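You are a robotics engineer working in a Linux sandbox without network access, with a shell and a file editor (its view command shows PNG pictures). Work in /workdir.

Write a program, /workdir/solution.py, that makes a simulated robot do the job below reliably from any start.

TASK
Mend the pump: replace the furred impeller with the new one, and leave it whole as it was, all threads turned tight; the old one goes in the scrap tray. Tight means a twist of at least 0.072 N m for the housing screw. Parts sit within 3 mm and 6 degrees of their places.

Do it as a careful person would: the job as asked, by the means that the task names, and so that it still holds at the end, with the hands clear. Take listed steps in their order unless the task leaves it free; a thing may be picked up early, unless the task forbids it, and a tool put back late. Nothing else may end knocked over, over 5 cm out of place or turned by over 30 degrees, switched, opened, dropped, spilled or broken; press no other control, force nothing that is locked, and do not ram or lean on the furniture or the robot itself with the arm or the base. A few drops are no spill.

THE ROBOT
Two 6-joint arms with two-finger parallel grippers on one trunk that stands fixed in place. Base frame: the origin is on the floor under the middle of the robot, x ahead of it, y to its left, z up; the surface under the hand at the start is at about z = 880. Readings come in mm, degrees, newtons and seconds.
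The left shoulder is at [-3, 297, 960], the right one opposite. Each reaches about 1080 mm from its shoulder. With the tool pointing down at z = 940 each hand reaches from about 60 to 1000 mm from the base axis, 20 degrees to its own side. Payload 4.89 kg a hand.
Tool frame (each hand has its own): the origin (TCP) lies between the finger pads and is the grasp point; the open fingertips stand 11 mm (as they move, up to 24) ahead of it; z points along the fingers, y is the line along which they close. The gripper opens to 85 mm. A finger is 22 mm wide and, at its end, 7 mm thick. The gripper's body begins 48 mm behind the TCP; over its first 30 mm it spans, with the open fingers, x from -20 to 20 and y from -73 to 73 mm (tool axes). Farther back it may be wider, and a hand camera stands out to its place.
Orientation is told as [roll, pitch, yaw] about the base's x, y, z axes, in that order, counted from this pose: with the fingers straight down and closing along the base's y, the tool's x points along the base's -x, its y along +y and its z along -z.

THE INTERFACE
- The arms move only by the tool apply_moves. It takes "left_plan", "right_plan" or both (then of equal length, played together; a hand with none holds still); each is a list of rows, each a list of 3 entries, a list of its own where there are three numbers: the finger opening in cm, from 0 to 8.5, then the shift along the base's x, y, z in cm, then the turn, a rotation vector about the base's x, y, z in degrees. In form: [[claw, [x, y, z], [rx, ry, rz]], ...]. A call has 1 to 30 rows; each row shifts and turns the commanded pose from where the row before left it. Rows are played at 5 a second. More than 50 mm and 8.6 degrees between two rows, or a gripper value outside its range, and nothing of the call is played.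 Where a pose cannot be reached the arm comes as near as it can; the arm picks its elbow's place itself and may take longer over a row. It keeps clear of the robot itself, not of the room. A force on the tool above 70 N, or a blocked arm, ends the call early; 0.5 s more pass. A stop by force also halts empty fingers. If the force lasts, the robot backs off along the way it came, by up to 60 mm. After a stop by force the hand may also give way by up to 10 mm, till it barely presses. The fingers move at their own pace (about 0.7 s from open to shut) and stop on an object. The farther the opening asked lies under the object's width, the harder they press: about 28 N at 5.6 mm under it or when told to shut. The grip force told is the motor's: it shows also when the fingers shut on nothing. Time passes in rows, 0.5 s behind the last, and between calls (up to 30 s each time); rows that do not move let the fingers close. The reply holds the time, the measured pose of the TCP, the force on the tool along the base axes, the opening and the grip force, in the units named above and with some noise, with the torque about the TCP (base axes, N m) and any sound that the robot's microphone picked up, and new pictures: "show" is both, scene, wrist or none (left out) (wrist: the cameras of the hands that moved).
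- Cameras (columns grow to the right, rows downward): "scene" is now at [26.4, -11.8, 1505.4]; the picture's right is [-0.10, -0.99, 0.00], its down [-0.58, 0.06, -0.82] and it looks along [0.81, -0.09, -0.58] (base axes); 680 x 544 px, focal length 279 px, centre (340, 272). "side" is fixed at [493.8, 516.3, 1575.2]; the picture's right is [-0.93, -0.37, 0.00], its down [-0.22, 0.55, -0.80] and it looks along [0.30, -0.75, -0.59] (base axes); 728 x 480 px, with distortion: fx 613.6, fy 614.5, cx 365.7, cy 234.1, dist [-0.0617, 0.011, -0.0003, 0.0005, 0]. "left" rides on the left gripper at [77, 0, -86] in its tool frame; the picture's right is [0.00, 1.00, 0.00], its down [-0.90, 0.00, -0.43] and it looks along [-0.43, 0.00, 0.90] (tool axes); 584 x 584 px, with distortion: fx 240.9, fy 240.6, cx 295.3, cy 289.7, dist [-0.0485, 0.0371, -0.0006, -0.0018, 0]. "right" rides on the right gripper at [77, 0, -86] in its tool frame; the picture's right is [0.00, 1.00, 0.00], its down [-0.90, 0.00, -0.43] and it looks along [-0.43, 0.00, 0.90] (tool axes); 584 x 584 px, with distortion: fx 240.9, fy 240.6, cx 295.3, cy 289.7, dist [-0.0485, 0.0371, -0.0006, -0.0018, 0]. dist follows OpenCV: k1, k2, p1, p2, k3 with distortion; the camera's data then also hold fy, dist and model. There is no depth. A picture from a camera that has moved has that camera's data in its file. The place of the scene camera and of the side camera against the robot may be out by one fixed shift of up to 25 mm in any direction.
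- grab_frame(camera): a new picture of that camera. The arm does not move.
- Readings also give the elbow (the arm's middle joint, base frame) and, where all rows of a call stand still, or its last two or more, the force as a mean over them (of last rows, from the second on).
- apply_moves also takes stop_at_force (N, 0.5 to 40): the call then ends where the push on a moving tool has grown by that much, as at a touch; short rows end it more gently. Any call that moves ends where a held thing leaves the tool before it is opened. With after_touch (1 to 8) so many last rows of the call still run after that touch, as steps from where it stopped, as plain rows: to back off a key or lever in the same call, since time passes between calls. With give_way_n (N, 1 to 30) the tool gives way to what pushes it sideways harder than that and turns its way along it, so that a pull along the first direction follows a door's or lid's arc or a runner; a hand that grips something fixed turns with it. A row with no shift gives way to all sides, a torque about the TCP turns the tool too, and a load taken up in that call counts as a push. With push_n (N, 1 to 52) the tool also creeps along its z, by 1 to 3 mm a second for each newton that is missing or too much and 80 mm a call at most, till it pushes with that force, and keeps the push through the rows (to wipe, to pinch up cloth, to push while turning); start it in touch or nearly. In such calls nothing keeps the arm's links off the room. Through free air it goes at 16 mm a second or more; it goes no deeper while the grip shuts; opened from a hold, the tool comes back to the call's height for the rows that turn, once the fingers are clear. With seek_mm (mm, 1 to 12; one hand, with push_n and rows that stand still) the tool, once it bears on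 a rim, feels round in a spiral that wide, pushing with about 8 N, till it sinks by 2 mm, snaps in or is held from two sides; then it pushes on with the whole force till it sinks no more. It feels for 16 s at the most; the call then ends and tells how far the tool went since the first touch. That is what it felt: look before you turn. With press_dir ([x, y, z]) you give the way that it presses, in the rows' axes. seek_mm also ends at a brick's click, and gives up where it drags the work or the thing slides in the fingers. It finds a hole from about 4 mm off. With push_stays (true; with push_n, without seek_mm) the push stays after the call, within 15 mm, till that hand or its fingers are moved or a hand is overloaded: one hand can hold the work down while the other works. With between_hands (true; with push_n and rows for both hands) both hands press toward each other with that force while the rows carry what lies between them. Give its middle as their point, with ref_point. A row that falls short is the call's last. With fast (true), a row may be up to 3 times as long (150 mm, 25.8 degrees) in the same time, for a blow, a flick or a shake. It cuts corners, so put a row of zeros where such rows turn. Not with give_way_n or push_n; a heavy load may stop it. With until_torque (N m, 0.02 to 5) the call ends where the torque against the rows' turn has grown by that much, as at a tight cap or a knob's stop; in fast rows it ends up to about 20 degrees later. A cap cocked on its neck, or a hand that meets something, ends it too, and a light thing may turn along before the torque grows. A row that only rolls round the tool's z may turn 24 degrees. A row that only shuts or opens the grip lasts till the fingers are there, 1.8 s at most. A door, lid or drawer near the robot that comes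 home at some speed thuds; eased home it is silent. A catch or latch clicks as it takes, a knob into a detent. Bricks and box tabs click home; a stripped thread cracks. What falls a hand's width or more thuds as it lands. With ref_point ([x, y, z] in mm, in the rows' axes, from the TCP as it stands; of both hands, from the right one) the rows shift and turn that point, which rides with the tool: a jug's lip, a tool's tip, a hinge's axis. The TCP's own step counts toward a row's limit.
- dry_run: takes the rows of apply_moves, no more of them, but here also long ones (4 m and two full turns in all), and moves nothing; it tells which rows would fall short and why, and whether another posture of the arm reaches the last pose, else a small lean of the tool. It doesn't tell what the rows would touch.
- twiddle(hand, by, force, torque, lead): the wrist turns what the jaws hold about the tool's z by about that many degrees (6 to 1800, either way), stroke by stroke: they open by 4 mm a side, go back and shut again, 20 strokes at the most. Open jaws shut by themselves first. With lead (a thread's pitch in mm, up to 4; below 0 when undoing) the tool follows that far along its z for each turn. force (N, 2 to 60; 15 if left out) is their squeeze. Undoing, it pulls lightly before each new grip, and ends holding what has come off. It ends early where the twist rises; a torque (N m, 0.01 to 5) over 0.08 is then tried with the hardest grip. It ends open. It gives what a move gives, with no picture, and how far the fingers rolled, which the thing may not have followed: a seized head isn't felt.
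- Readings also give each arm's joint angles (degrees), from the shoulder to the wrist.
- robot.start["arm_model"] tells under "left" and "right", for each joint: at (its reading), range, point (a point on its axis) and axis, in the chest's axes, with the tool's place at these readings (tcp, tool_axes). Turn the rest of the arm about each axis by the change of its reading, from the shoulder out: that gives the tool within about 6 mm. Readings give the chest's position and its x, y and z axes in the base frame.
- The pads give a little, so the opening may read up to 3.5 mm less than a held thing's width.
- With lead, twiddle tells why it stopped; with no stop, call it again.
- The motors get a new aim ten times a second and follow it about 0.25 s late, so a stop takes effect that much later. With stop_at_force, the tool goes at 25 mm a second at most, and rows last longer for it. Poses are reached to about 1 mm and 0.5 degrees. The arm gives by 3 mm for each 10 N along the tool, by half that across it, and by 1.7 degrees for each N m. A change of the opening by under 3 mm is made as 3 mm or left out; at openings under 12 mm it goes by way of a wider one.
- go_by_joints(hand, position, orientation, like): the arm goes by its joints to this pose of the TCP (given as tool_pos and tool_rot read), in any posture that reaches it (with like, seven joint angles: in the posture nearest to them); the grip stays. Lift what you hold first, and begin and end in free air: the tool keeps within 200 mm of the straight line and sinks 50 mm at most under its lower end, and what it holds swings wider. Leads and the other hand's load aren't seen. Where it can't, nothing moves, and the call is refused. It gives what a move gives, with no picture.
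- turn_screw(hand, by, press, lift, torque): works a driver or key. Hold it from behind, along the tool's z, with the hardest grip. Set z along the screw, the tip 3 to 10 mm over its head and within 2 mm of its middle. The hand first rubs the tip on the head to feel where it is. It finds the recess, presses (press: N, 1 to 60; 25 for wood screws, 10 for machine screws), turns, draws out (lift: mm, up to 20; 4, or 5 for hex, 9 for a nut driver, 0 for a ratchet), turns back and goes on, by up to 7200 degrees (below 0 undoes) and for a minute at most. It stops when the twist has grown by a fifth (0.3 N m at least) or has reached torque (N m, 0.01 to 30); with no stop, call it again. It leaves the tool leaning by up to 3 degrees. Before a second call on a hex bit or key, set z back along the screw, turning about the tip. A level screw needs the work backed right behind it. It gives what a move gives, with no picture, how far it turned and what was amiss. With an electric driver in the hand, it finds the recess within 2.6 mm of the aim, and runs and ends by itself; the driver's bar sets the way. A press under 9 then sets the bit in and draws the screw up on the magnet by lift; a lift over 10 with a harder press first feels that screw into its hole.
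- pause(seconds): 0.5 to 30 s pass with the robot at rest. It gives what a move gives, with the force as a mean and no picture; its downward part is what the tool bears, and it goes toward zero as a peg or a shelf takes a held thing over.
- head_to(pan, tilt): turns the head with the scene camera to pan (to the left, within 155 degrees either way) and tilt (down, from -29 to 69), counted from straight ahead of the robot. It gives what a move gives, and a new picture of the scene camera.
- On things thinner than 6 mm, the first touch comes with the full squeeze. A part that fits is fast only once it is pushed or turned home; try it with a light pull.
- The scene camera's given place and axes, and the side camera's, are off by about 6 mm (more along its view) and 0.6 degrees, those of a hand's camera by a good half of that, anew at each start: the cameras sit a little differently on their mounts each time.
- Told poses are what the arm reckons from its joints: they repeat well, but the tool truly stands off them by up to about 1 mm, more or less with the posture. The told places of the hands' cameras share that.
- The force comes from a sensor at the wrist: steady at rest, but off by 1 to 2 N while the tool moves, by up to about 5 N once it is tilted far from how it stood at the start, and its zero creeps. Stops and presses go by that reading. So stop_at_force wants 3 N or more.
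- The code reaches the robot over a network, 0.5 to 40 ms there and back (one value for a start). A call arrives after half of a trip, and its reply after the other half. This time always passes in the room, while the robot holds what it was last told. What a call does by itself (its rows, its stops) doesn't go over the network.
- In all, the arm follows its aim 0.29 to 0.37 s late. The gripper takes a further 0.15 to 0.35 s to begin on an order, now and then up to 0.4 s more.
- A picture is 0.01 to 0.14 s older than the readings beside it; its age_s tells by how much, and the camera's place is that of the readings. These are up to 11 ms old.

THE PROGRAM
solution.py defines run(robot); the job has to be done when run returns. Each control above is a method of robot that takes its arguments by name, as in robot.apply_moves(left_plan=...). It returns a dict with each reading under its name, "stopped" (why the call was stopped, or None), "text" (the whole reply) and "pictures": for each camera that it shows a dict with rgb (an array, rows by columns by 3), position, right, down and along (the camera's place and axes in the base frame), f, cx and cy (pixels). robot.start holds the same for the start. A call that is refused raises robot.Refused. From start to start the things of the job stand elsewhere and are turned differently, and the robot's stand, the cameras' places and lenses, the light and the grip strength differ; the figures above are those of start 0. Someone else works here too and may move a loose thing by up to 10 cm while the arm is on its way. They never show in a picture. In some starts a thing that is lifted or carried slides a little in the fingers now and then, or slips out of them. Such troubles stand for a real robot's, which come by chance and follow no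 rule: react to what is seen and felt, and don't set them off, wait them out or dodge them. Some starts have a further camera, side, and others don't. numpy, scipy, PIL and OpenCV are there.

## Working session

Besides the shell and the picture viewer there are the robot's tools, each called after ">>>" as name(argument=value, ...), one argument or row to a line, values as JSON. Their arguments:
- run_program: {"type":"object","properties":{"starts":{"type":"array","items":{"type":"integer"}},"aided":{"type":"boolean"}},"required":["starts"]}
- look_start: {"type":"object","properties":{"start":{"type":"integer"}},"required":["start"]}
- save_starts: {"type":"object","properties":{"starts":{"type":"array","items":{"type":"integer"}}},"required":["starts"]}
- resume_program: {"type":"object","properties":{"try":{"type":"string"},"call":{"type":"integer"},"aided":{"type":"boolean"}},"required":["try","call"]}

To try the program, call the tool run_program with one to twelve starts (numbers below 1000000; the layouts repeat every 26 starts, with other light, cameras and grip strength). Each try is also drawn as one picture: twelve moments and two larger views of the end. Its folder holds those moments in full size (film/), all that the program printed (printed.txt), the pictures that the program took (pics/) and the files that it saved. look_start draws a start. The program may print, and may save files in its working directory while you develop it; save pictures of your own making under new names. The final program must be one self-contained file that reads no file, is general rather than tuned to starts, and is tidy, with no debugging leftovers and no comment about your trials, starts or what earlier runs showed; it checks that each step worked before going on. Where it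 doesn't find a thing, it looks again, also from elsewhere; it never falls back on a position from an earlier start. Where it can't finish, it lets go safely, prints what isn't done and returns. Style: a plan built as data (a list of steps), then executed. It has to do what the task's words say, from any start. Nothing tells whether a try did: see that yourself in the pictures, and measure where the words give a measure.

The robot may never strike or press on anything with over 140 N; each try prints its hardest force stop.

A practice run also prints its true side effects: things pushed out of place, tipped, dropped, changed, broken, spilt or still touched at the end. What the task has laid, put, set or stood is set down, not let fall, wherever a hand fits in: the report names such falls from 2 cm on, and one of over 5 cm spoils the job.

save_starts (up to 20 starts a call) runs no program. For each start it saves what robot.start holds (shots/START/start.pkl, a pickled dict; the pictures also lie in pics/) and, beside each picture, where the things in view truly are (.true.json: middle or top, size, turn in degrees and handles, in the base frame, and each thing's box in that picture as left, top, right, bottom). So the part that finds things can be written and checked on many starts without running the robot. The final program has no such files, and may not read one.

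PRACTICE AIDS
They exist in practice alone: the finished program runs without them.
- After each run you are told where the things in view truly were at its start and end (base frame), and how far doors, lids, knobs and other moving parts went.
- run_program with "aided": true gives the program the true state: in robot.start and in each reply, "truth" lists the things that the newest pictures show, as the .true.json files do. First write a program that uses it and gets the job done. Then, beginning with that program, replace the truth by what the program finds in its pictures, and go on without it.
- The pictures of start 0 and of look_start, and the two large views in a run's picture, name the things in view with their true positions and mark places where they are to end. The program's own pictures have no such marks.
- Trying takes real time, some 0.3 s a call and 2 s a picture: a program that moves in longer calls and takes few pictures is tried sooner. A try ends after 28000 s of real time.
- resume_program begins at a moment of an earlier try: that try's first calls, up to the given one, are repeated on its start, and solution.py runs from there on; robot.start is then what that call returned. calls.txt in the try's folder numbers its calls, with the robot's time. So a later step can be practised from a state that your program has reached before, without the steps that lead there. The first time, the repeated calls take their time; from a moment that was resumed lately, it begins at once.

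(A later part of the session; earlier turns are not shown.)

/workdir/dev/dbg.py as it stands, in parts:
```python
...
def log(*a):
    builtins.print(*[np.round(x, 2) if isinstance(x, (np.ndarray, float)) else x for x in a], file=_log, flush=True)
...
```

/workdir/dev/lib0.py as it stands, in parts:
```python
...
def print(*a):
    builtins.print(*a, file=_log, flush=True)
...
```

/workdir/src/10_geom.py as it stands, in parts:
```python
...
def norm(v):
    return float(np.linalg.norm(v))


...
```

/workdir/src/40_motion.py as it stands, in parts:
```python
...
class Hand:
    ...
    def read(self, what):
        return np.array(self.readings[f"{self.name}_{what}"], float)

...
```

```bash
cd /workdir && awk '/^MOUNT 1/{p=1} /^MOUNT 2/{p=0} p' runs/046_start312/log.txt | cut -c1-150 | sed -n 11,16p; echo; grep -n "t 44[0-4]\|44[0-4]\.[0-9]" runs/046_start312/calls.txt | cut -c1-260 | head; head -c 600 runs/046_start312/calls.txt; sed -n '/def ease_on/,/^    def [a-z_]*(.*:$/p' src_bak044/70_job.py src_bak044/40_motion.py | head -50; cat dev/e_land.py | head -60
```

```text
grip t 439.8 right [795.5, -119.3, 1040.9] [0.3, 0.1, 22.1] F [-0.9, 0.1, -0.3] T [0.02, -0.09, -0.01] op 30.7 29.2 J 44.6 -9.6 
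   STOP right 441.1 stopped in row 4 (right hand): the force on the tool changed by as much as was asked; the commanded pose now lies on the row's lin
   STOP right 442.2 stopped in row 3 (right hand): the force on the tool changed by as much as was asked; the commanded pose now lies on the row's lin
EXC Traceback (most recent call last):
  File "solution.py", line 2025, in run
    try: action()

200:200 441.1 s apply_moves
201:201 442.2 s apply_moves
202:202 443.0 s apply_moves
203:203 444.1 s apply_moves
1 2.1 s apply_moves
2 3.5 s apply_moves
3 4.5 s head_to
4 11.5 s apply_moves
5 14.7 s apply_moves
6 19.0 s apply_moves
7 25.3 s apply_moves
8 27.7 s apply_moves
9 30.7 s apply_moves
10 34.7 s apply_moves
11 68.1 s apply_moves
12 70.6 s apply_moves
13 72.0 s apply_moves
14 73.2 s apply_moves
15 74.4 s apply_moves
16 77.2 s apply_moves
17 79.0 s apply_moves
18 79.7 s apply_moves
19 80.9 s apply_moves
20 82.9 s apply_moves
21 86.3 s apply_moves
22 89.4 s apply_moves
23 90.2 s apply_moves
24 91.0 s apply_moves
25 92.2 s apply_moves
26 94.2 s apply_moves
27 95.4 s apply_moves
28 98.4 s apply_moves
    def ease_on(self, seat):
        """Lower the housing over the motor's pins and ring in short steps; where it catches, try a little aside."""
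        hand = self.main
        if hand.feel(Z * (seat.p[2] + OVER_PINS - hand.aim.p[2]), 4, 2.5):
            raise Trouble("the housing does not go over the strainer")
        hand.settle(seat.shifted(Z * OVER_PINS), pace=SLOW)
        free = hand.force[2]
        f0, t0 = hand.force, hand.read('wrist_torque')  #D
        for k in range(20):
            goal = seat.p + turn(Z * 137.5 * k) @ X * 0.4 * math.sqrt(k)
            hand.nudge((goal - hand.pose.p) * FLAT)
            for _ in range(20):
                hand.nudge((goal - hand.pose.p) * FLAT / 2 - 0.7 * Z)
                log('      ease', k, hand.pose.p - seat.p, hand.force - f0, hand.read('wrist_torque') - t0)  #D
                if hand.force[2] - free > 1.6:
                    break
                if hand.pose.p[2] < seat.p[2] + ROUND_RING:
                    return
            hand.nudge(1.5 * Z)
        raise Trouble("the housing does not go down on its seat")

    def hover(self, goal):
def S(job):
    def get(o): return sorted([(t['centre'], t['yaw'], t.get('tilt')) for t in o.get('truth') or [] if t['name'] == 'housing screw'], key=lambda q: -q[0][1])
    o = job.readings; s = get(o)
    if len(s) < 2:
        o = job.robot.grab_frame(camera='scene'); s2 = get(o)
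        if len(s2) > len(s): s = s2
    h = [(t['centre'], t['yaw'], t.get('tilt'), t['foot_top_z']) for t in o.get('truth') or [] if t['name'] == 'pump housing']
    return s, h
def run(robot):
    job = Job(robot)
    full = job.plan
    job.plan = lambda: full()[:6]
    execute(robot, job)
    job.stow_driver()
    hand, part = job.main, job.housing
    far = job.locate(part, hand)
    held = job.choose_grip(part, job.pump)
    over = hand.arm.drawn_in((part.pose @ held.inverse()).shifted(part.pose.R[:, 2] * 40))
    job.confirm(part, [far, hand.look(*job.way_over(hand, over), claw=part.claw)])
    home = part.pose
    seat = home @ held.inverse()
    hand.settle(seat.shifted(Z * 25), pace=15); hand.settle(seat, pace=4)
    hand.grip(part.width); hand.take_up(part, part.pose)
    rng = np.random.default_rng(int(abs(robot.start['left_tool_pos'][0] * 10 + robot.start['right_tool_pos'][1] * 100)))
    log('HOME', home.p, home.yaw)
    rec = []
    global save
    keep = save
    for cycle in range(70):
        save = keep if cycle < 6 else (lambda h: None)
        view = hand.look((home @ hand.held.inverse()).shifted(Z * 13.5), pace=3)
        seen, share = hand.sight_load(view, (0, 0, 0))
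        if share > 0.4: hand.held = seen
        up = S(job)
        recipe = rng.choice(list('abd'))
        scale = rng.choice([0, 0.7])
        off = vec(*(rng.normal(size=2) * scale), 0, 0, 0, rng.normal() * scale)
        seat = home.nudged(off) @ hand.held.inverse()
        hand.settle(seat.shifted(Z * 13.5), pace=SLOW)
        f0 = hand.force; trace = []
        def note():
            q = home.inverse() @ hand.pose @ hand.held
            trace.append((*np.round(q.p, 2).tolist(), round(q.yaw, 2), round(q.tilt, 2), *np.round(hand.force - f0, 1).tolist()))
        note()
        if recipe == 'a': hand.move(seat.shifted(Z * 1.5), pace=2.5, show='wrist')
        if recipe == 'b': hand.play([(-12 * Z, np.zeros(3)), STILL], show='wrist')
        if recipe == 'd':
            hand.move(seat.shifted(Z * 8), pace=2.5); note()
            for k in range(3):
                hand.play([(-0.4 * Z, np.zeros(3))] * 4); note()
            hand.move(seat.shifted(Z * 1.5), pace=2.5, show='wrist')
        note()
        dn = S(job)
        bad = [q for q in dn[0] if q[0][2] != 962 or q[2] > 5]
        if bad: keep(hand)
        rec.append(dict(recipe=str(recipe), scale=float(scale), off=off.tolist(), up=up, dn=dn, trace=trace, share=float(share), home=home.p.tolist(), pic=_n[0]))
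        pickle.dump(rec, open('rec.pkl', 'wb'))
        log(cycle, recipe, off[[0, 1, 5]], 'up', up[0], 'dn', dn[0], trace[-1], 'BAD' if bad else '')
        if not any(abs(q[0][0] - home.p[0]) < 4 and q[0][2] > 960 for q in dn[0] + up[0]): break
```

```bash
cd /workdir && for s in 312 313 316 317 318 319 320 321 323 324 325; do echo "== $s"; awk '/^MOUNT 0/{p=1} p' runs/046_start$s/log.txt | awk '/^grip t/ && $0 ~ /op (29|30|31|32)\./ && $7+0>1030 {g=1; printf "\n   grip %s F %s %s %s T %s %s %s:", $3,$12,$13,$14,$16,$17,$18; next} g&&/STOP/{printf " STOP %s row %s", $3,$7} /^  pic|^EXC/{if(g) printf " %s", $1; g=0}'; echo; done | cut -c1-150 | head -120
```

```text
== 312

   grip 355.5 F [-0.7, 0.6, 0.2] T [-0.04, -0.11, 0.03]: pic
   grip 439.8 F [-0.9, 0.1, -0.3] T [0.02, -0.09, -0.01]: STOP 441.1 row 4 STOP 442.2 row 3 EXC
   grip 470.6 F [0.1, 0.3, 0.0] T [-0.02, -0.04, -0.01]: STOP 471.9 row 4 STOP 473.0 row 3 EXC
   grip 501.8 F [-0.2, 0.0, 0.0] T [0.03, -0.06, -0.01]: STOP 503.1 row 4 STOP 504.3 row 3 EXC
   grip 533.7 F [-0.2, 0.3, -0.2] T [-0.09, -0.09, -0.01]: STOP 535.0 row 4 STOP 536.0 row 3 EXC
   grip 564.8 F [-0.1, 0.1, 0.3] T [-0.05, -0.05, 0.0]: STOP 566.0 row 4 STOP 567.2 row 3 EXC
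   grip 602.9 F [1.0, 0.3, -0.7] T [0.14, 0.1, 0.24]: STOP 617.1 row 9 pic
   grip 807.6 F [-0.4, -0.4, 0.5] T [0.04, -0.07, 0.0]: STOP 809.0 row 4 STOP 810.1 row 3 EXC
   grip 958.5 F [-0.5, -0.1, -0.2] T [0.05, -0.06, -0.01]: STOP 959.7 row 4 STOP 960.9 row 3 EXC
== 313

   grip 354.3 F [-1.0, 0.3, -0.2] T [0.06, -0.14, 0.03]: pic
   grip 429.4 F [-0.4, 0.1, 0.3] T [0.0, 0.0, 0.0]: STOP 430.8 row 4 STOP 431.9 row 3 EXC
   grip 452.0 F [-1.0, -0.4, 0.3] T [0.16, -0.06, 0.0]: pic
   grip 556.0 F [-0.5, 0.3, 0.4] T [0.12, 0.02, 0.05]: pic
   grip 629.9 F [-1.0, 1.1, -0.4] T [-0.03, -0.18, 0.01]: STOP 631.2 row 4 STOP 632.3 row 3 EXC
   grip 652.5 F [-1.4, 0.2, 0.2] T [0.0, -0.19, 0.0]: pic
   grip 738.5 F [-1.0, -0.3, 0.4] T [0.06, -0.14, 0.01]: STOP 739.8 row 4 STOP 740.9 row 3 EXC
   grip 771.0 F [-0.5, -0.4, 0.1] T [0.03, -0.12, 0.02]: pic
   grip 846.2 F [-1.0, 0.5, -0.5] T [0.05, -0.14, 0.0]: STOP 847.5 row 4 STOP 848.7 row 3 EXC
   grip 1121.1 F [-0.6, 0.9, 0.2] T [-0.1, -0.05, -0.02]: STOP 1122.3 row 4 STOP 1123.5 row 3 EXC
   grip 1249.8 F [-1.8, 0.2, -0.4] T [0.01, -0.22, -0.01]: STOP 1251.2 row 4 STOP 1252.3 row 3 EXC
== 316

   grip 369.9 F [0.0, 0.7, 0.8] T [-0.1, 0.02, 0.01]: pic
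   grip 456.3 F [0.0, 1.4, 1.0] T [-0.17, 0.0, -0.05]: STOP 457.6 row 4 STOP 458.8 row 3 EXC
   grip 489.3 F [0.7, 1.6, 0.1] T [-0.19, 0.07, -0.05]: STOP 490.7 row 4 STOP 491.8 row 3 EXC
   grip 514.0 F [-0.1, 1.0, 1.4] T [-0.14, 0.03, -0.02]: pic
   grip 589.6 F [0.3, 0.7, 1.2] T [-0.11, 0.04, 0.0]: STOP 591.0 row 4 STOP 592.1 row 3 EXC
   grip 613.7 F [0.4, 1.5, 1.4] T [-0.21, 0.1, -0.07]: pic
   grip 689.6 F [-0.2, 0.8, 1.0] T [-0.13, -0.04, 0.01]: STOP 691.0 row 4 STOP 692.2 row 3 EXC
   grip 713.9 F [0.7, 1.2, 0.8] T [-0.22, 0.03, -0.02]: STOP 715.3 row 4 STOP 716.5 row 3 EXC
   grip 747.1 F [-0.1, 1.4, 0.7] T [-0.17, 0.02, 0.0]: pic
   grip 822.4 F [-0.1, 1.7, 0.6] T [-0.21, 0.01, -0.01]: STOP 823.6 row 4 STOP 824.8 row 3 EXC
   grip 861.9 F [0.3, 3.2, -1.5] T [-0.05, -0.01, 0.14]: STOP 876.7 row 9 pic
   grip 932.1 F [0.1, 0.7, 0.7] T [-0.29, 0.0, -0.03]: pic
   grip 1242.7 F [0.2, 1.3, 1.3] T [-0.19, 0.06, -0.04]: STOP 1244.0 row 4 STOP 1245.1 row 3 EXC
== 317

   grip 350.4 F [-0.5, 0.3, 0.6] T [-0.09, -0.02, 0.01]: pic
   grip 428.3 F [-0.7, 0.4, 1.5] T [0.01, -0.04, 0.02]: STOP 429.7 row 4 STOP 430.9 row 3 EXC
   grip 497.4 F [0.3, 0.0, 0.6] T [0.01, 0.04, 0.03]: STOP 498.8 row 4 STOP 499.9 row 3 EXC
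   grip 520.9 F [0.6, 0.7, 1.3] T [0.03, 0.13, 0.02]: pic
   grip 597.5 F [0.4, 1.1, 1.5] T [-0.1, 0.09, 0.03]: STOP 598.9 row 4 STOP 600.0 row 3 EXC
   grip 631.6 F [-0.1, 0.1, 0.7] T [0.01, -0.01, 0.01]: pic
   grip 708.8 F [0.0, 0.7, 3.4] T [-0.11, -0.01, 0.03]: STOP 710.1 row 4 STOP 711.3 row 3 EXC
   grip 745.2 F [-0.9, 1.0, 0.8] T [-0.11, -0.07, 0.0]: STOP 746.6 row 4 STOP 747.9 row 4 EXC
   grip 956.7 F [-0.6, 0.1, 0.9] T [0.08, -0.11, 0.01]: pic
   grip 1077.5 F [-0.5, 1.7, 0.8] T [-0.21, -0.05, -0.01]: STOP 1078.8 row 4 STOP 1080.0 row 3 EXC
   grip 1275.0 F [-0.6, 1.4, 0.9] T [-0.18, 0.03, 0.0]: STOP 1276.4 row 4 pic
== 318

   grip 356.4 F [0.2, -0.1, 0.6] T [-0.03, -0.02, 0.01]: pic
   grip 447.7 F [0.3, -0.2, 0.0] T [0.05, -0.02, -0.02]: STOP 449.0 row 4 STOP 450.1 row 3 EXC
   grip 479.6 F [0.1, 0.4, 0.5] T [-0.03, -0.02, 0.0]: STOP 480.9 row 4 STOP 482.1 row 3 EXC
   grip 511.2 F [0.2, 0.1, 0.4] T [-0.05, -0.03, 0.0]: pic
   grip 594.8 F [0.7, 0.7, 0.6] T [-0.11, 0.05, -0.01]: STOP 596.1 row 4 STOP 597.2 row 3 EXC
   grip 626.0 F [0.3, 0.1, 0.5] T [-0.12, 0.03, -0.01]: pic
   grip 706.7 F [0.1, 0.9, -0.5] T [-0.02, 0.02, -0.05]: STOP 721.5 row 10 pic
== 319

   grip 332.1 F [0.0, 0.0, 0.3] T [0.03, 0.09, 0.02]: pic
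   grip 406.7 F [0.3, 0.0, -0.1] T [0.11, 0.1, 0.02]: STOP 408.0 row 4 STOP 409.1 row 3 EXC
   grip 439.2 F [0.1, 0.2, -0.2] T [-0.04, -0.02, 0.01]: STOP 440.5 row 4 STOP 441.6 row 3 EXC
   grip 471.6 F [0.0, 0.1, 0.0] T [0.0, 0.01, 0.01]: STOP 472.8 row 4 STOP 474.0 row 3 EXC
   grip 493.7 F [0.2, 0.6, 0.3] T [-0.07, 0.04, 0.01]: pic
== 320

   grip 367.5 F [1.0, 0.2, 0.7] T [-0.04, 0.1, 0.02]: pic
   grip 441.2 F [1.1, 0.1, 0.1] T [-0.01, 0.21, 0.02]: STOP 442.6 row 4 STOP 443.8 row 3 EXC
   grip 474.6 F [0.7, -0.2, -0.1] T [0.01, 0.12, 0.01]: STOP 475.9 row 4 STOP 477.1 row 3 EXC
   grip 505.3 F [0.6, 0.2, 0.4] T [-0.02, 0.04, 0.0]: STOP 506.6 row 4 STOP 507.8 row 3 EXC
   grip 538.6 F [0.2, -0.3, 0.0] T [0.04, 0.03, 0.02]: STOP 540.0 row 4 STOP 541.1 row 3 EXC
   grip 578.9 F [-0.3, -3.3, -1.6] T [0.72, -0.1, -0.13]: STOP 593.6 row 10 pic
   grip 644.7 F [0.4, 0.5, -0.1] T [-0.04, 0.1, 0.0]: pic
   grip 769.0 F [0.8, 0.1, -0.3] T [-0.03, 0.11, 0.01]: STOP 770.3 row 4 STOP 771.6 row 4 EXC
   grip 799.2 F [0.8, -0.4, -0.6] T [0.06, 0.14, 0.0]: STOP 800.5 row 4 pic
   grip 917.3 F [0.2, 0.5, 0.1] T [-0.09, 0.07, 0.0]: STOP 918.6 row 4 STOP 919.8 row 4 EXC
   grip 1038.0 F [0.9, -0.9, -0.3] T [0.17, 0.14, 0.02]: STOP 1039.3 row 4 pic
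   grip 1159.9 F [0.4, 0.5, 0.4] T [-0.13, 0.14, -0.01]: STOP 1161.2 row 4 STOP 1162.5 row 4 EXC
   grip 1285.8 F [0.4, 0.0, 0.1] T [0.01, 0.12, -0.01]: pic
== 321

   grip 456.4 F [0.8, -0.7, 0.9] T [0.09, 0.14, 0.04]: pic
   grip 531.6 F [0.7, -0.4, 1.1] T [0.05, 0.14, 0.05]: STOP 532.9 row 4 STOP 534.1 row 3 EXC
   grip 571.0 F [3.3, 0.7, 0.6] T [0.26, 0.34, 0.28]: STOP 586.1 row 9 pic
   grip 637.5 F [0.3, 0.2, 0.6] T [-0.04, 0.08, 0.02]: STOP 638.8 row 4 pic
   grip 711.2 F [-0.1, -0.9, 0.4] T [0.05, 0.01, 0.0]: STOP 712.6 row 4 STOP 713.8 row 3 EXC
   grip 748.8 F [1.3, 0.3, 0.8] T [-0.02, 0.21, 0.05]: STOP 750.2 row 4 STOP 751.3 row 3 EXC
   grip 780.1 F [0.4, -0.2, 2.0] T [0.0, 0.16, 0.05]: STOP 781.5 row 4 STOP 782.6 row 3 EXC
   grip 834.2 F [0.1, -0.7, 1.2] T [0.06, 0.01, 0.04]: STOP 835.5 row 4 STOP 836.7 row 3 EXC
   grip 858.1 F [0.7, -0.2, 1.2] T [0.04, 0.11, 0.07]: pic
== 323

   grip 369.5 F [-0.9, -0.9, -0.3] T [0.02, -0.13, 0.0]: pic
   grip 440.1 F [-0.7, -0.5, 0.5] T [0.07, -0.05, 0.05]: STOP 441.4 row 4 STOP 442.6 row 3 EXC
   grip 472.8 F [-0.8, -0.1, 0.0] T [0.01, -0.12, 0.01]: pic
   grip 544.0 F [-0.2, -0.1, 0.2] T [0.02, -0.02, 0.02]: STOP 545.4 row 4 STOP 546.4 row 2 EXC
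   grip 575.9 F [0.0, -0.1, -0.2] T [0.05, 0.01, 0.03]: STOP 577.3 row 4 STOP 578.4 row 3 EXC
   grip 607.6 F [-0.2, -0.2, -0.1] T [0.02, -0.04, 0.0]: pic
   grip 688.5 F [1.8, -2.7, 1.2] T [-0.09, 0.14, 0.34]: STOP 703.2 row 10 pic
   grip 976.3 F [-0.3, -0.3, 1.2] T [0.16, 0.01, 0.06]: STOP 977.7 row 4 STOP 978.9 row 4 EXC
== 324

   grip 362.9 F [0.1, -0.4, 0.8] T [0.02, 0.02, 0.01]: pic
   grip 442.1 F [-1.7, -3.0, 1.2] T [-0.22, -0.15, -0.22]: STOP 455.2 row 3 pic
   grip 498.5 F [-0.2, -0.6, 1.8] T [0.11, 0.0, 0.01]: STOP 499.8 row 4 STOP 500.9 row 3 EXC
   grip 527.4 F [-0.3, -0.2, 1.7] T [0.0, 0.0, 0.0]: STOP 528.6 row 4 STOP 529.8 row 3 EXC
   grip 557.8 F [0.6, -0.2, 1.0] T [0.12, 0.14, 0.01]: STOP 559.1 row 4 STOP 560.2 row 3 EXC
   grip 588.2 F [0.0, -0.9, 1.1] T [0.08, -0.01, 0.01]: STOP 589.5 row 4 STOP 590.6 row 3 EXC
   grip 618.5 F [0.2, -1.0, 1.0] T [0.14, 0.04, -0.01]: STOP 619.9 row 4 STOP 621.0 row 3 EXC
   grip 649.0 F [-0.6, -0.8, 1.3] T [0.13, 0.04, 0.01]: STOP 650.2 row 4 STOP 651.4 row 3 EXC
   grip 729.5 F [0.2, -0.6, 0.8] T [0.13, 0.04, 0.0]: pic
   grip 972.9 F [0.6, -0.5, 0.6] T [0.04, 0.05, -0.02]: STOP 974.1 row 4 STOP 975.4 row 3 EXC
   grip 1065.9 F [0.6, -0.7, 1.1] T [0.1, 0.02, -0.02]: STOP 1067.3 row 4 STOP 1068.4 row 3 EXC
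== 325

   grip 352.6 F [-0.6, -0.4, 0.1] T [-0.01, 0.0, -0.01]: pic
```

```bash
cd /workdir && cat > dev/t74.py <<'EOF'
import re,sys,glob,ast,numpy as np
def arr(s): return np.array([float(v) for v in s.split()])
for d in sorted(glob.glob('/workdir/runs/%s_start*'%sys.argv[1])):
    L=open(d+'/log.txt').read().split('\n'); print('==',d[-3:]); cur=None; yaw=None; inscrew=False
    for i,l in enumerate(L):
        g=re.match(r'      in hand housing jump (\S+) \[.*?\] \[(.*?)\] (\S+)',l)
        if g: yaw=(g[3],g[2]); inscrew=False
        if l.startswith('      mid'): inscrew=True
        g=re.match(r'      ease (\d+) \[(.*?)\] \[(.*?)\] \[(.*?)\]',l)
        if g and not inscrew:
            if cur is None: cur=[]
            row=(int(g[1]),arr(g[2]),arr(g[3]),arr(g[4]))
            if cur and cur[-1][0]==row[0]: cur[-1]=row
            else: cur.append(row)
        elif cur is not None:
            seat=next((m for m in L[i:i+12] if m.startswith('SEAT')),'FAIL')
            print('  inhand',yaw,'probes',len(cur),seat[13:60])
            if len(cur)>2 or len(sys.argv)>2:
                for k,p,f,t in cur: print('       ',k,p,f,t)
            cur=None
EOF
python3 dev/t74.py 046 | cut -c1-120
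```

```text
== 312
  inhand ('0.21', '-0.13 -0.   -0.06') probes 2 [-0.24  0.26 -0.36] 0.5 0.24 0.86
== 313
  inhand ('-0.25', '0.3  0.   0.23') probes 1 [ 0.14 -0.5  -0.31] -0.57 0.24 0.84
  inhand ('0.04', '0.11 0.   0.15') probes 3 [-0.09 -0.04 -0.26] -0.3 0.17 0.84
        0 [ 0.12 -0.55 10.8 ] [-0.7  0.4  3.3] [ 0.05 -0.04  0.06]
        1 [-0.08  0.25  6.9 ] [3.3 0.8 3.1] [-0.04 -0.09  0.25]
        2 [ 0.02 -0.35  3.4 ] [0.3 0.  0.5] [0.   0.07 0.02]
  inhand ('0.08', '-0.03 -0.    0.36') probes 1 [-0.18  0.23 -0.31] 0.09 0.18 0.85
  inhand ('-0.28', '-0.12  0.    0.49') probes 2 [ 0.3  -0.15 -0.25] 0.02 0.18 0.83
  inhand ('-0.0', '0.03 0.   0.53') probes 1 [-0.18  0.09 -0.09] -0.12 0.14 0.85
== 315
  inhand ('-0.5', '-0.2   0.   -0.05') probes 12 
        0 [ 0.27  0.16 10.6 ] [-1.  -0.3  3. ] [0.03 0.01 0.04]
        1 [ 0.07 -0.04 10.8 ] [-1.3 -0.3  2.8] [ 0.03 -0.1   0.06]
        2 [ 0.57 -0.24 11.  ] [-0.9 -0.6  2.4] [0.18 0.01 0.05]
        3 [-0.03  0.36 10.9 ] [-0.7  0.1  3.2] [-0.02 -0.09  0.09]
        4 [-0.43  0.16 10.8 ] [ 0.6 -0.2  2. ] [ 0.   -0.06  0.08]
        5 [ 0.67 -1.14 11.6 ] [-0.5  0.5  3.5] [ 0.   -0.07  0.02]
        6 [-0.13  0.56 11.  ] [-1.4  0.1  3.3] [ 0.03 -0.08  0.06]
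        7 [-0.83 -1.14 11.8 ] [-0.9 -0.7  2.8] [ 0.11 -0.12  0.01]
        8 [ 0.57  0.06 11.8 ] [-1.2 -0.9  3. ] [ 0.14 -0.15  0.  ]
        9 [-0.83  0.86 10.5 ] [1.  0.8 2.2] [-0.07 -0.16  0.1 ]
        10 [ 0.37 -1.44 11.8 ] [-0.4  0.1  2.7] [ 0.03 -0.08 -0.02]
        11 [ 0.37  0.26 11.8 ] [-0.7 -0.7  3.5] [ 0.09 -0.09  0.  ]
  inhand ('-0.05', ' 0.79  0.   -0.88') probes 12 
        0 [ 0.27  0.26 11.  ] [0.2 0.2 2.9] [-0.02  0.03  0.01]
        1 [-0.53 -0.24 10.7 ] [-0.3  0.3  2.5] [-0.04 -0.03  0.02]
        2 [ 0.77 -0.34 10.8 ] [-0.5  0.4  2.8] [-0.06 -0.07  0.02]
        3 [-0.03  0.56 10.3 ] [-0.4  0.9  3.1] [-0.13 -0.05 -0.01]
        4 [-0.93 -0.74 11.2 ] [-0.4  0.8  3.3] [-0.1  -0.05 -0.02]
        5 [ 0.17 -0.94 10.8 ] [-0.4  0.9  3.6] [-0.12 -0.04  0.  ]
        6 [ 0.37  1.06 10.7 ] [-0.6  1.1  3.4] [-0.13 -0.08 -0.01]
        7 [-1.03 -0.24 10.9 ] [-0.2  0.3  2.9] [-0.03 -0.01  0.  ]
        8 [ 0.87  0.66 10.6 ] [-0.9  0.9  3.5] [-0.11 -0.11  0.  ]
        9 [-0.73  0.76 11.1 ] [-0.2  0.4  1.9] [-0.09 -0.04 -0.01]
        10 [ 0.07 -1.24 10.5 ] [ 0.  -0.1  3.1] [0.03 0.02 0.  ]
        11 [ 0.47  1.56 10.4 ] [-0.9  0.6  3.9] [-0.1  -0.12  0.  ]
== 316
  inhand ('0.62', ' 0.02 -0.    0.22') probes 2 [-0.19  0.15 -0.07] 0.97 0.09 0.69
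  inhand ('0.15', '0.23 0.   0.49') probes 1 [-0.22 -0.23  0.01] -0.39 0.13 0.69
  inhand ('0.1', '0.3  0.   0.35') probes 1 [-0.08 -0.12  0.48] 0.28 0.18 0.81
  inhand ('0.37', '0.05 0.   0.38') probes 1 [-0.01 -0.18  0.2 ] 0.01 0.08 0.71
  inhand ('0.51', ' 0.09  0.   -0.61') probes 12 
        0 [ 0.35  0.03 10.8 ] [-1.3 -0.2  2.3] [-0.05 -0.02 -0.04]
        1 [-0.35  0.53 11.1 ] [-0.4 -1.1  1.9] [ 0.   -0.08 -0.06]
        2 [ 0.75 -0.37 11.4 ] [-0.6  0.5  3. ] [-0.08 -0.06  0.  ]
        3 [ 0.65  1.03 11.4 ] [-0.2  0.3  2.8] [-0.07 -0.05 -0.01]
        4 [-0.15  0.33 11.4 ] [-0.5  1.   3.1] [-0.16 -0.06  0.  ]
        5 [ 1.05 -0.77 11.4 ] [-0.8  0.   1.8] [-0.01 -0.13  0.01]
        6 [-0.05  1.13 11.4 ] [-0.2  0.   2.3] [0.03 0.   0.  ]
        7 [-0.15 -0.57 11.4 ] [0.2 0.  2.8] [-0.03  0.    0.  ]
        8 [ 1.35  0.83 11.1 ] [-0.2 -0.2  2.2] [ 0.03 -0.02  0.01]
        9 [-1.15  0.63 10.8 ] [-0.3  0.6  3. ] [-0.12 -0.07 -0.05]
        10 [ 0.55 -0.27 11.3 ] [-0.7  0.6  2.8] [-0.11 -0.08 -0.02]
        11 [-0.15  1.33 11.1 ] [-1.1  0.1  3.2] [ 0.03 -0.13  0.  ]
  inhand ('1.74', '-0.87  0.   -0.6 ') probes 1 [ 0.26 -0.26  0.28] -0.01 0.07 0.72
== 317
  inhand ('-0.31', '0.05 0.   0.  ') probes 1 [-0.29  0.15 -0.35] 0.21 0.26 0.85
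  inhand ('0.01', '-0.1   0.    0.35') probes 1 [ 0.4  -0.4  -0.25] -0.14 0.21 0.89
  inhand ('-0.29', '-0.16  0.    0.06') probes 1 [ 0.24 -0.15  0.05] -0.34 0.17 0.83
  inhand ('-0.24', '-0.32 -0.    0.33') probes 1 [0.18 0.42 0.05] -0.3 0.09 0.84
  inhand ('-0.24', '0.64 0.   0.1 ') probes 2 [ 0.35 -0.36 -0.02] 0.39 0.2 0.84
== 318
  inhand ('-0.2', '-0.54  0.    0.4 ') probes 3 [ 0.09 -0.1  -0.46] 0.54 0.16 0.81
        0 [-0.54  0.45 11.  ] [-0.4 -1.3  2. ] [ 0.   -0.11 -0.04]
        1 [-0.24  0.35 10.6 ] [-0.1 -1.1  2.7] [-0.02 -0.02 -0.02]
        2 [-0.24 -0.25  3.5 ] [-0.2 -0.5  0.2] [ 0.04  0.01 -0.01]
  inhand ('-0.26', '-0.64  0.    0.25') probes 2 [-0.4   0.1  -0.12] 0.49 0.04 0.87
  inhand ('-0.5', ' 0.31  0.   -0.03') probes 1 [ 0.21  0.02 -0.51] -0.0 0.13 0.86
== 319
  inhand ('-0.2', '-0.11  0.    0.08') probes 1 [ 0.41 -0.18 -0.14] -0.05 0.09 0.9
  inhand ('0.1', ' 0.07 -0.   -0.24') probes 12 
        0 [0.45 0.18 3.6 ] [-0.2  2.6  1.9] [ 0.2  -0.03  0.08]
        1 [-0.15  0.78 12.5 ] [-0.4  0.5  2.1] [-0.05 -0.04  0.  ]
        2 [ 0.55 -0.02  6.3 ] [0.2 3.6 3. ] [-0.09  0.07  0.1 ]
        3 [0.65 1.08 5.3 ] [0.4 3.2 2.4] [-0.21  0.15  0.06]
        4 [-1.15 -0.32 12.3 ] [-0.5  0.4  3.9] [-0.01 -0.09  0.01]
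        5 [ 0.75 -0.42 12.2 ] [-0.7 -0.8  3. ] [ 0.1 -0.1  0. ]
        6 [-0.45  1.18 10.  ] [0.6 0.7 2. ] [-0.08 -0.17  0.04]
        7 [-0.45 -1.32 11.7 ] [-0.9  0.2  3.2] [ 0.   -0.13  0.  ]
        8 [ 0.75  0.08 10.9 ] [-1.4  0.1  2.9] [0.04 0.01 0.05]
        9 [-1.25  1.28  3.9 ] [1.4 1.5 2.8] [-0.17 -0.19  0.11]
        10 [ 1.25 -1.32 12.1 ] [ 0.  -0.7  3.8] [0.12 0.   0.  ]
        11 [ 0.05  1.78 11.5 ] [-1.3  0.7  1.8] [-0.03 -0.01  0.05]
== 320
  inhand ('0.15', '0.26 0.   1.09') probes 1 [-0.01  0.35 -0.11] 0.05 0.15 0.9
  inhand ('-0.11', ' 0.08  0.   -0.56') probes 1 [ 0.   -0.27  0.06] 0.75 0.08 0.89
  inhand ('0.27', ' 0.63 -0.   -0.47') probes 1 [-0.01 -0.11  0.02] 0.05 0.12 0.9
  inhand ('0.12', ' 0.17  0.   -0.65') probes 1 [ 0.13 -0.06  0.03] -0.3 0.1 0.88
  inhand ('0.19', '-0.1  0.  -0.4') probes 12 
        0 [-0.15 -0.09 10.7 ] [-0.7 -0.6  2.4] [-0.08 -0.07 -0.04]
        1 [-0.75  0.71 11.2 ] [-0.4 -0.7  2.2] [-0.07 -0.11 -0.02]
        2 [-0.05 -0.19 11.  ] [-0.8  0.2  2.1] [-0.08  0.05 -0.04]
        3 [ 0.05  0.11 11.1 ] [-0.5  0.   2.3] [-0.15 -0.01 -0.04]
        4 [-4.50e-01  1.00e-02  1.08e+01] [ 0.  -1.8  2.1] [-0.08 -0.11 -0.07]
        5 [ 0.55  0.41 11.3 ] [-1.1  0.   3.1] [-0.1  -0.1  -0.04]
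        6 [-5.00e-02  1.00e-02  1.11e+01] [-0.1 -1.5  3.2] [ 0.06 -0.05 -0.02]
        7 [ 0.05 -1.09 11.  ] [0.  0.5 3.7] [-0.05  0.01 -0.08]
        8 [ 0.95  0.11 11.8 ] [-0.5  0.5  3.2] [-0.1  -0.09 -0.01]
        9 [-0.95 -0.29 10.7 ] [ 0.1 -0.4  1.8] [-0.14 -0.04 -0.05]
        10 [ 1.25 -1.39 11.5 ] [0.1 0.4 3.2] [-0.07  0.02  0.  ]
        11 [ 0.45  1.31 11.9 ] [-0.5 -0.4  2.6] [-0.03 -0.04 -0.03]
== 321
  inhand ('0.06', '0.04 0.   0.12') probes 1 [ 0.2  -0.46 -0.24] 0.07 0.09 0.87
  inhand ('0.37', ' 0.5  -0.    0.23') probes 1 [-0.31 -0.43 -0.4 ] 0.67 0.13 0.88
  inhand ('0.16', '0.33 0.   0.41') probes 12 
        0 [-0.63 -0.39 10.6 ] [-0.5 -0.2  2.8] [-0.13 -0.1  -0.04]
        1 [ 0.47  0.41 11.1 ] [ 0.  -0.1  1.7] [-0.01  0.01 -0.01]
        2 [ 0.27 -0.89 11.1 ] [-1.   0.1  2. ] [-0.07  0.03 -0.04]
        3 [ 0.07  0.71 11.1 ] [-1.  -0.4  3.1] [-0.04 -0.06 -0.05]
        4 [-1.03 -0.79 11.8 ] [-0.8 -0.5  3.1] [ 0.07 -0.08  0.  ]
        5 [ 0.27 -0.19 11.  ] [-0.9  0.3  3.1] [-0.02 -0.16 -0.08]
        6 [ 0.57  0.21 11.1 ] [-0.7 -0.5  2.6] [-0.06 -0.07 -0.04]
        7 [-0.43 -0.99 11.  ] [-0.3  0.4  3.1] [-0.05 -0.03 -0.07]
        8 [ 1.17  0.31 11.6 ] [-0.1  0.9  2.8] [-0.12 -0.02  0.  ]
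        9 [-1.33  0.21 11.8 ] [-0.7 -0.3  2.9] [ 0.04 -0.09  0.02]
        10 [ 0.97 -1.59 12.1 ] [-0.4  0.9  3.3] [-0.12 -0.07  0.01]
        11 [ 0.47  0.91 11.7 ] [-0.4 -1.4  2.4] [ 0.02 -0.1  -0.04]
== 323
  inhand ('-0.54', '-0.3   0.    0.58') probes 1 [-0.53  0.51  0.15] 0.0 0.21 0.87
  inhand ('-0.58', '-0.37  0.    0.31') probes 1 [-0.04 -0.35  0.26] 0.49 0.26 0.85
  inhand ('-0.64', '-0.63  0.    0.54') probes 1 [-0.05 -0.34  0.2 ] 0.56 0.25 0.79
== 324
  inhand ('0.14', '-0.5   0.    0.31') probes 1 [ 0.19  0.07 -0.36] 0.41 0.06 0.85
  inhand ('0.08', '-0.05  0.    0.06') probes 1 [-0.08 -0.52 -0.42] 0.02 0.07 0.89
== 325
  inhand ('-0.5', '0.13 0.   0.52') probes 2 [0.07 0.93 0.37] -0.01 0.15 0.73
  inhand ('-0.37', '-0.27  0.   -0.12') probes 1 [ 0.33 -0.09  0.01] 0.47 0.19 0.85
  inhand ('-0.64', '0.07 0.   0.61') probes 1 [0.08 0.01 0.1 ] 0.42 0.21 0.77
  inhand ('-0.09', '0.89 0.   0.54') probes 1 [0.25 0.27 0.37] -0.42 0.15 0.85
  inhand ('-0.07', '0.46 0.   0.22') probes 1 [-0.28 -0.35  0.4 ] -0.15 0.1 0.86
  inhand ('-0.61', '0.06 0.   0.51') probes 5 [-0.82 -0.14  0.12] -0.31 0.24 0.78
        0 [-0.26 -0.28 10.7 ] [-0.7  0.6  2.2] [ 0.03 -0.07  0.04]
        1 [-0.76 -0.08 11.  ] [-0.5  1.3  2.7] [ 0.   -0.15  0.06]
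        2 [-0.26 -0.98 11.6 ] [0.  1.1 2. ] [ 0.03 -0.04  0.05]
        3 [-0.26  0.62 10.4 ] [-1.  -0.8  2.9] [0.03 0.   0.03]
        4 [-0.56 -0.48  3.5 ] [0.2 0.4 0.3] [-0.04  0.03 -0.02]
  inhand ('0.15', '-0.18  0.    0.23') probes 2 [0.16 0.15 0.25] 0.3 0.18 0.85
```

```bash
cd /workdir && cat > dev/t75.py <<'EOF'
import numpy as np, itertools
rng=np.random.default_rng(0)
P=np.array([[36,44.],[36,-44.]])
def probe(e,c=0.5):
    e=e+rng.normal(size=3)*[.27,.27,.1]
    m=e[:2]+np.radians(e[2])*np.stack([-P[:,1],P[:,0]],1)
    d=np.linalg.norm(m,axis=1)-c
    if d.max()<0.1: return None
    h=np.sqrt(np.clip(4-(2-np.clip(d,0,2))**2,0,4)); w=np.clip(h-h.max()+.35,0,None)*(d>0); w=w/w.sum()*2.8
    a=np.arcsin(np.clip((2-d)/2,0,.97)); lat=np.tan(np.clip(a-.5,0,.9))
    f=-m/np.linalg.norm(m,axis=1,keepdims=True)*(lat*w)[:,None]+np.outer(w/2.8,[-.4,0]+rng.normal(size=2)*.35)
    return np.r_[f.sum(0),(P[:,0]*f[:,1]-P[:,1]*f[:,0]).sum()/1000+rng.normal()*.012]
def trial(gf,gt,dith,ydith,sig):
    e=rng.normal(size=3)*sig
    for k in range(16):
        a=np.radians(137.5*k); r=dith(k)
        w=probe(e+[r*np.cos(a),r*np.sin(a),ydith(k)])
        if w is None: return k+1
        e=e+np.r_[gf*w[:2],np.clip(gt*w[2],-.6,.6)]
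    return 99
D={'sp.4':lambda k:.4*k**.5,'sp.25':lambda k:.25*k**.5,'cyc':lambda k:.5*(k%4)**.5,'lin.1':lambda k:.1*k}
Yd={'0':lambda k:0,'y':lambda k:.7*(0,0,1,0,-1)[k%5]}
for sig in ([.35,.35,.45],[.6,.6,.8]):
  print(sig)
  for (gf,gt),d,y in itertools.product(((0,0),(0,6),(.15,4),(.2,6),(.3,6),(.3,10)),D,Yd):
    r=np.array([trial(gf,gt,D[d],Yd[y],np.array(sig)) for _ in range(700)])
    print(gf,gt,d,y,'first %.2f mean %.1f >8 %.3f fail %.3f'%((r==1).mean(),np.minimum(r,16).mean(),(r>8).mean(),(r==99).mean()))
EOF
python3 dev/t75.py
```

```text
[0.35, 0.35, 0.45]
0 0 sp.4 0 first 0.33 mean 7.1 >8 0.359 fail 0.339
0 0 sp.4 y first 0.33 mean 6.8 >8 0.339 fail 0.311
0 0 sp.25 0 first 0.32 mean 6.1 >8 0.290 fail 0.206
0 0 sp.25 y first 0.30 mean 6.2 >8 0.290 fail 0.207
0 0 cyc 0 first 0.33 mean 6.1 >8 0.296 fail 0.197
0 0 cyc y first 0.29 mean 6.1 >8 0.296 fail 0.129
0 0 lin.1 0 first 0.34 mean 6.0 >8 0.283 fail 0.239
0 0 lin.1 y first 0.28 mean 5.9 >8 0.256 fail 0.206
0 6 sp.4 0 first 0.31 mean 6.0 >8 0.274 fail 0.247
0 6 sp.4 y first 0.30 mean 6.6 >8 0.324 fail 0.294
0 6 sp.25 0 first 0.32 mean 4.2 >8 0.153 fail 0.060
0 6 sp.25 y first 0.34 mean 5.0 >8 0.216 fail 0.110
0 6 cyc 0 first 0.30 mean 4.5 >8 0.170 fail 0.050
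0 6 cyc y first 0.32 mean 5.6 >8 0.270 fail 0.110
0 6 lin.1 0 first 0.32 mean 3.8 >8 0.111 fail 0.070
0 6 lin.1 y first 0.29 mean 5.3 >8 0.217 fail 0.170
0.15 4 sp.4 0 first 0.30 mean 5.9 >8 0.276 fail 0.224
0.15 4 sp.4 y first 0.31 mean 6.1 >8 0.313 fail 0.233
0.15 4 sp.25 0 first 0.33 mean 3.9 >8 0.129 fail 0.067
0.15 4 sp.25 y first 0.30 mean 4.6 >8 0.197 fail 0.093
0.15 4 cyc 0 first 0.30 mean 4.7 >8 0.174 fail 0.057
0.15 4 cyc y first 0.33 mean 5.6 >8 0.287 fail 0.110
0.15 4 lin.1 0 first 0.30 mean 3.5 >8 0.086 fail 0.064
0.15 4 lin.1 y first 0.31 mean 4.2 >8 0.144 fail 0.099
0.2 6 sp.4 0 first 0.34 mean 5.7 >8 0.269 fail 0.214
0.2 6 sp.4 y first 0.30 mean 6.2 >8 0.316 fail 0.219
0.2 6 sp.25 0 first 0.32 mean 4.2 >8 0.157 fail 0.093
0.2 6 sp.25 y first 0.31 mean 4.7 >8 0.190 fail 0.111
0.2 6 cyc 0 first 0.32 mean 4.6 >8 0.180 fail 0.077
0.2 6 cyc y first 0.32 mean 5.9 >8 0.303 fail 0.166
0.2 6 lin.1 0 first 0.30 mean 3.7 >8 0.104 fail 0.066
0.2 6 lin.1 y first 0.33 mean 4.6 >8 0.187 fail 0.121
0.3 6 sp.4 0 first 0.32 mean 6.4 >8 0.336 fail 0.241
0.3 6 sp.4 y first 0.32 mean 6.8 >8 0.363 fail 0.281
0.3 6 sp.25 0 first 0.31 mean 4.7 >8 0.193 fail 0.116
0.3 6 sp.25 y first 0.29 mean 5.1 >8 0.229 fail 0.140
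0.3 6 cyc 0 first 0.32 mean 5.6 >8 0.243 fail 0.161
0.3 6 cyc y first 0.31 mean 6.7 >8 0.340 fail 0.241
0.3 6 lin.1 0 first 0.31 mean 4.2 >8 0.143 fail 0.101
0.3 6 lin.1 y first 0.34 mean 4.7 >8 0.184 fail 0.153
0.3 10 sp.4 0 first 0.31 mean 6.5 >8 0.343 fail 0.261
0.3 10 sp.4 y first 0.32 mean 6.5 >8 0.341 fail 0.280
0.3 10 sp.25 0 first 0.28 mean 5.1 >8 0.203 fail 0.159
0.3 10 sp.25 y first 0.32 mean 5.6 >8 0.266 fail 0.197
0.3 10 cyc 0 first 0.31 mean 6.3 >8 0.309 fail 0.211
0.3 10 cyc y first 0.30 mean 7.1 >8 0.373 fail 0.286
0.3 10 lin.1 0 first 0.28 mean 4.4 >8 0.153 fail 0.121
0.3 10 lin.1 y first 0.32 mean 4.9 >8 0.214 fail 0.161
[0.6, 0.6, 0.8]
0 0 sp.4 0 first 0.11 mean 11.2 >8 0.639 fail 0.586
0 0 sp.4 y first 0.12 mean 10.9 >8 0.631 fail 0.540
0 0 sp.25 0 first 0.11 mean 11.2 >8 0.663 fail 0.554
0 0 sp.25 y first 0.14 mean 10.3 >8 0.593 fail 0.459
0 0 cyc 0 first 0.14 mean 11.2 >8 0.659 fail 0.564
0 0 cyc y first 0.12 mean 10.7 >8 0.633 fail 0.466
0 0 lin.1 0 first 0.10 mean 11.3 >8 0.673 fail 0.556
0 0 lin.1 y first 0.12 mean 10.9 >8 0.630 fail 0.530
0 6 sp.4 0 first 0.12 mean 9.5 >8 0.530 fail 0.417
0 6 sp.4 y first 0.10 mean 10.6 >8 0.603 fail 0.509
0 6 sp.25 0 first 0.10 mean 9.1 >8 0.504 fail 0.326
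0 6 sp.25 y first 0.13 mean 9.6 >8 0.537 fail 0.391
0 6 cyc 0 first 0.13 mean 9.0 >8 0.484 fail 0.333
0 6 cyc y first 0.10 mean 10.2 >8 0.593 fail 0.431
0 6 lin.1 0 first 0.12 mean 8.6 >8 0.460 fail 0.337
0 6 lin.1 y first 0.11 mean 10.5 >8 0.594 fail 0.490
0.15 4 sp.4 0 first 0.12 mean 10.0 >8 0.561 fail 0.474
0.15 4 sp.4 y first 0.10 mean 10.4 >8 0.597 fail 0.506
0.15 4 sp.25 0 first 0.13 mean 8.7 >8 0.476 fail 0.333
0.15 4 sp.25 y first 0.13 mean 8.8 >8 0.493 fail 0.350
0.15 4 cyc 0 first 0.12 mean 8.8 >8 0.487 fail 0.306
0.15 4 cyc y first 0.10 mean 9.6 >8 0.560 fail 0.363
0.15 4 lin.1 0 first 0.12 mean 8.3 >8 0.421 fail 0.360
0.15 4 lin.1 y first 0.11 mean 9.1 >8 0.506 fail 0.401
0.2 6 sp.4 0 first 0.11 mean 10.3 >8 0.584 fail 0.517
0.2 6 sp.4 y first 0.10 mean 10.4 >8 0.609 fail 0.497
0.2 6 sp.25 0 first 0.12 mean 8.2 >8 0.426 fail 0.329
0.2 6 sp.25 y first 0.11 mean 9.2 >8 0.510 fail 0.396
0.2 6 cyc 0 first 0.12 mean 8.5 >8 0.454 fail 0.289
0.2 6 cyc y first 0.12 mean 9.5 >8 0.554 fail 0.366
0.2 6 lin.1 0 first 0.13 mean 7.8 >8 0.394 fail 0.329
0.2 6 lin.1 y first 0.10 mean 9.1 >8 0.493 fail 0.407
0.3 6 sp.4 0 first 0.12 mean 10.1 >8 0.593 fail 0.489
0.3 6 sp.4 y first 0.11 mean 10.5 >8 0.619 fail 0.510
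0.3 6 sp.25 0 first 0.11 mean 9.0 >8 0.480 fail 0.390
0.3 6 sp.25 y first 0.11 mean 9.5 >8 0.549 fail 0.427
0.3 6 cyc 0 first 0.11 mean 9.3 >8 0.510 fail 0.383
0.3 6 cyc y first 0.14 mean 9.7 >8 0.557 fail 0.440
0.3 6 lin.1 0 first 0.11 mean 8.5 >8 0.434 fail 0.369
0.3 6 lin.1 y first 0.12 mean 8.9 >8 0.483 fail 0.400
0.3 10 sp.4 0 first 0.10 mean 10.2 >8 0.587 fail 0.499
0.3 10 sp.4 y first 0.12 mean 10.4 >8 0.614 fail 0.526
0.3 10 sp.25 0 first 0.11 mean 8.6 >8 0.444 fail 0.380
0.3 10 sp.25 y first 0.10 mean 9.5 >8 0.534 fail 0.439
0.3 10 cyc 0 first 0.11 mean 9.6 >8 0.536 fail 0.406
0.3 10 cyc y first 0.13 mean 10.2 >8 0.587 fail 0.474
0.3 10 lin.1 0 first 0.11 mean 8.8 >8 0.453 fail 0.406
0.3 10 lin.1 y first 0.10 mean 9.3 >8 0.509 fail 0.434
```

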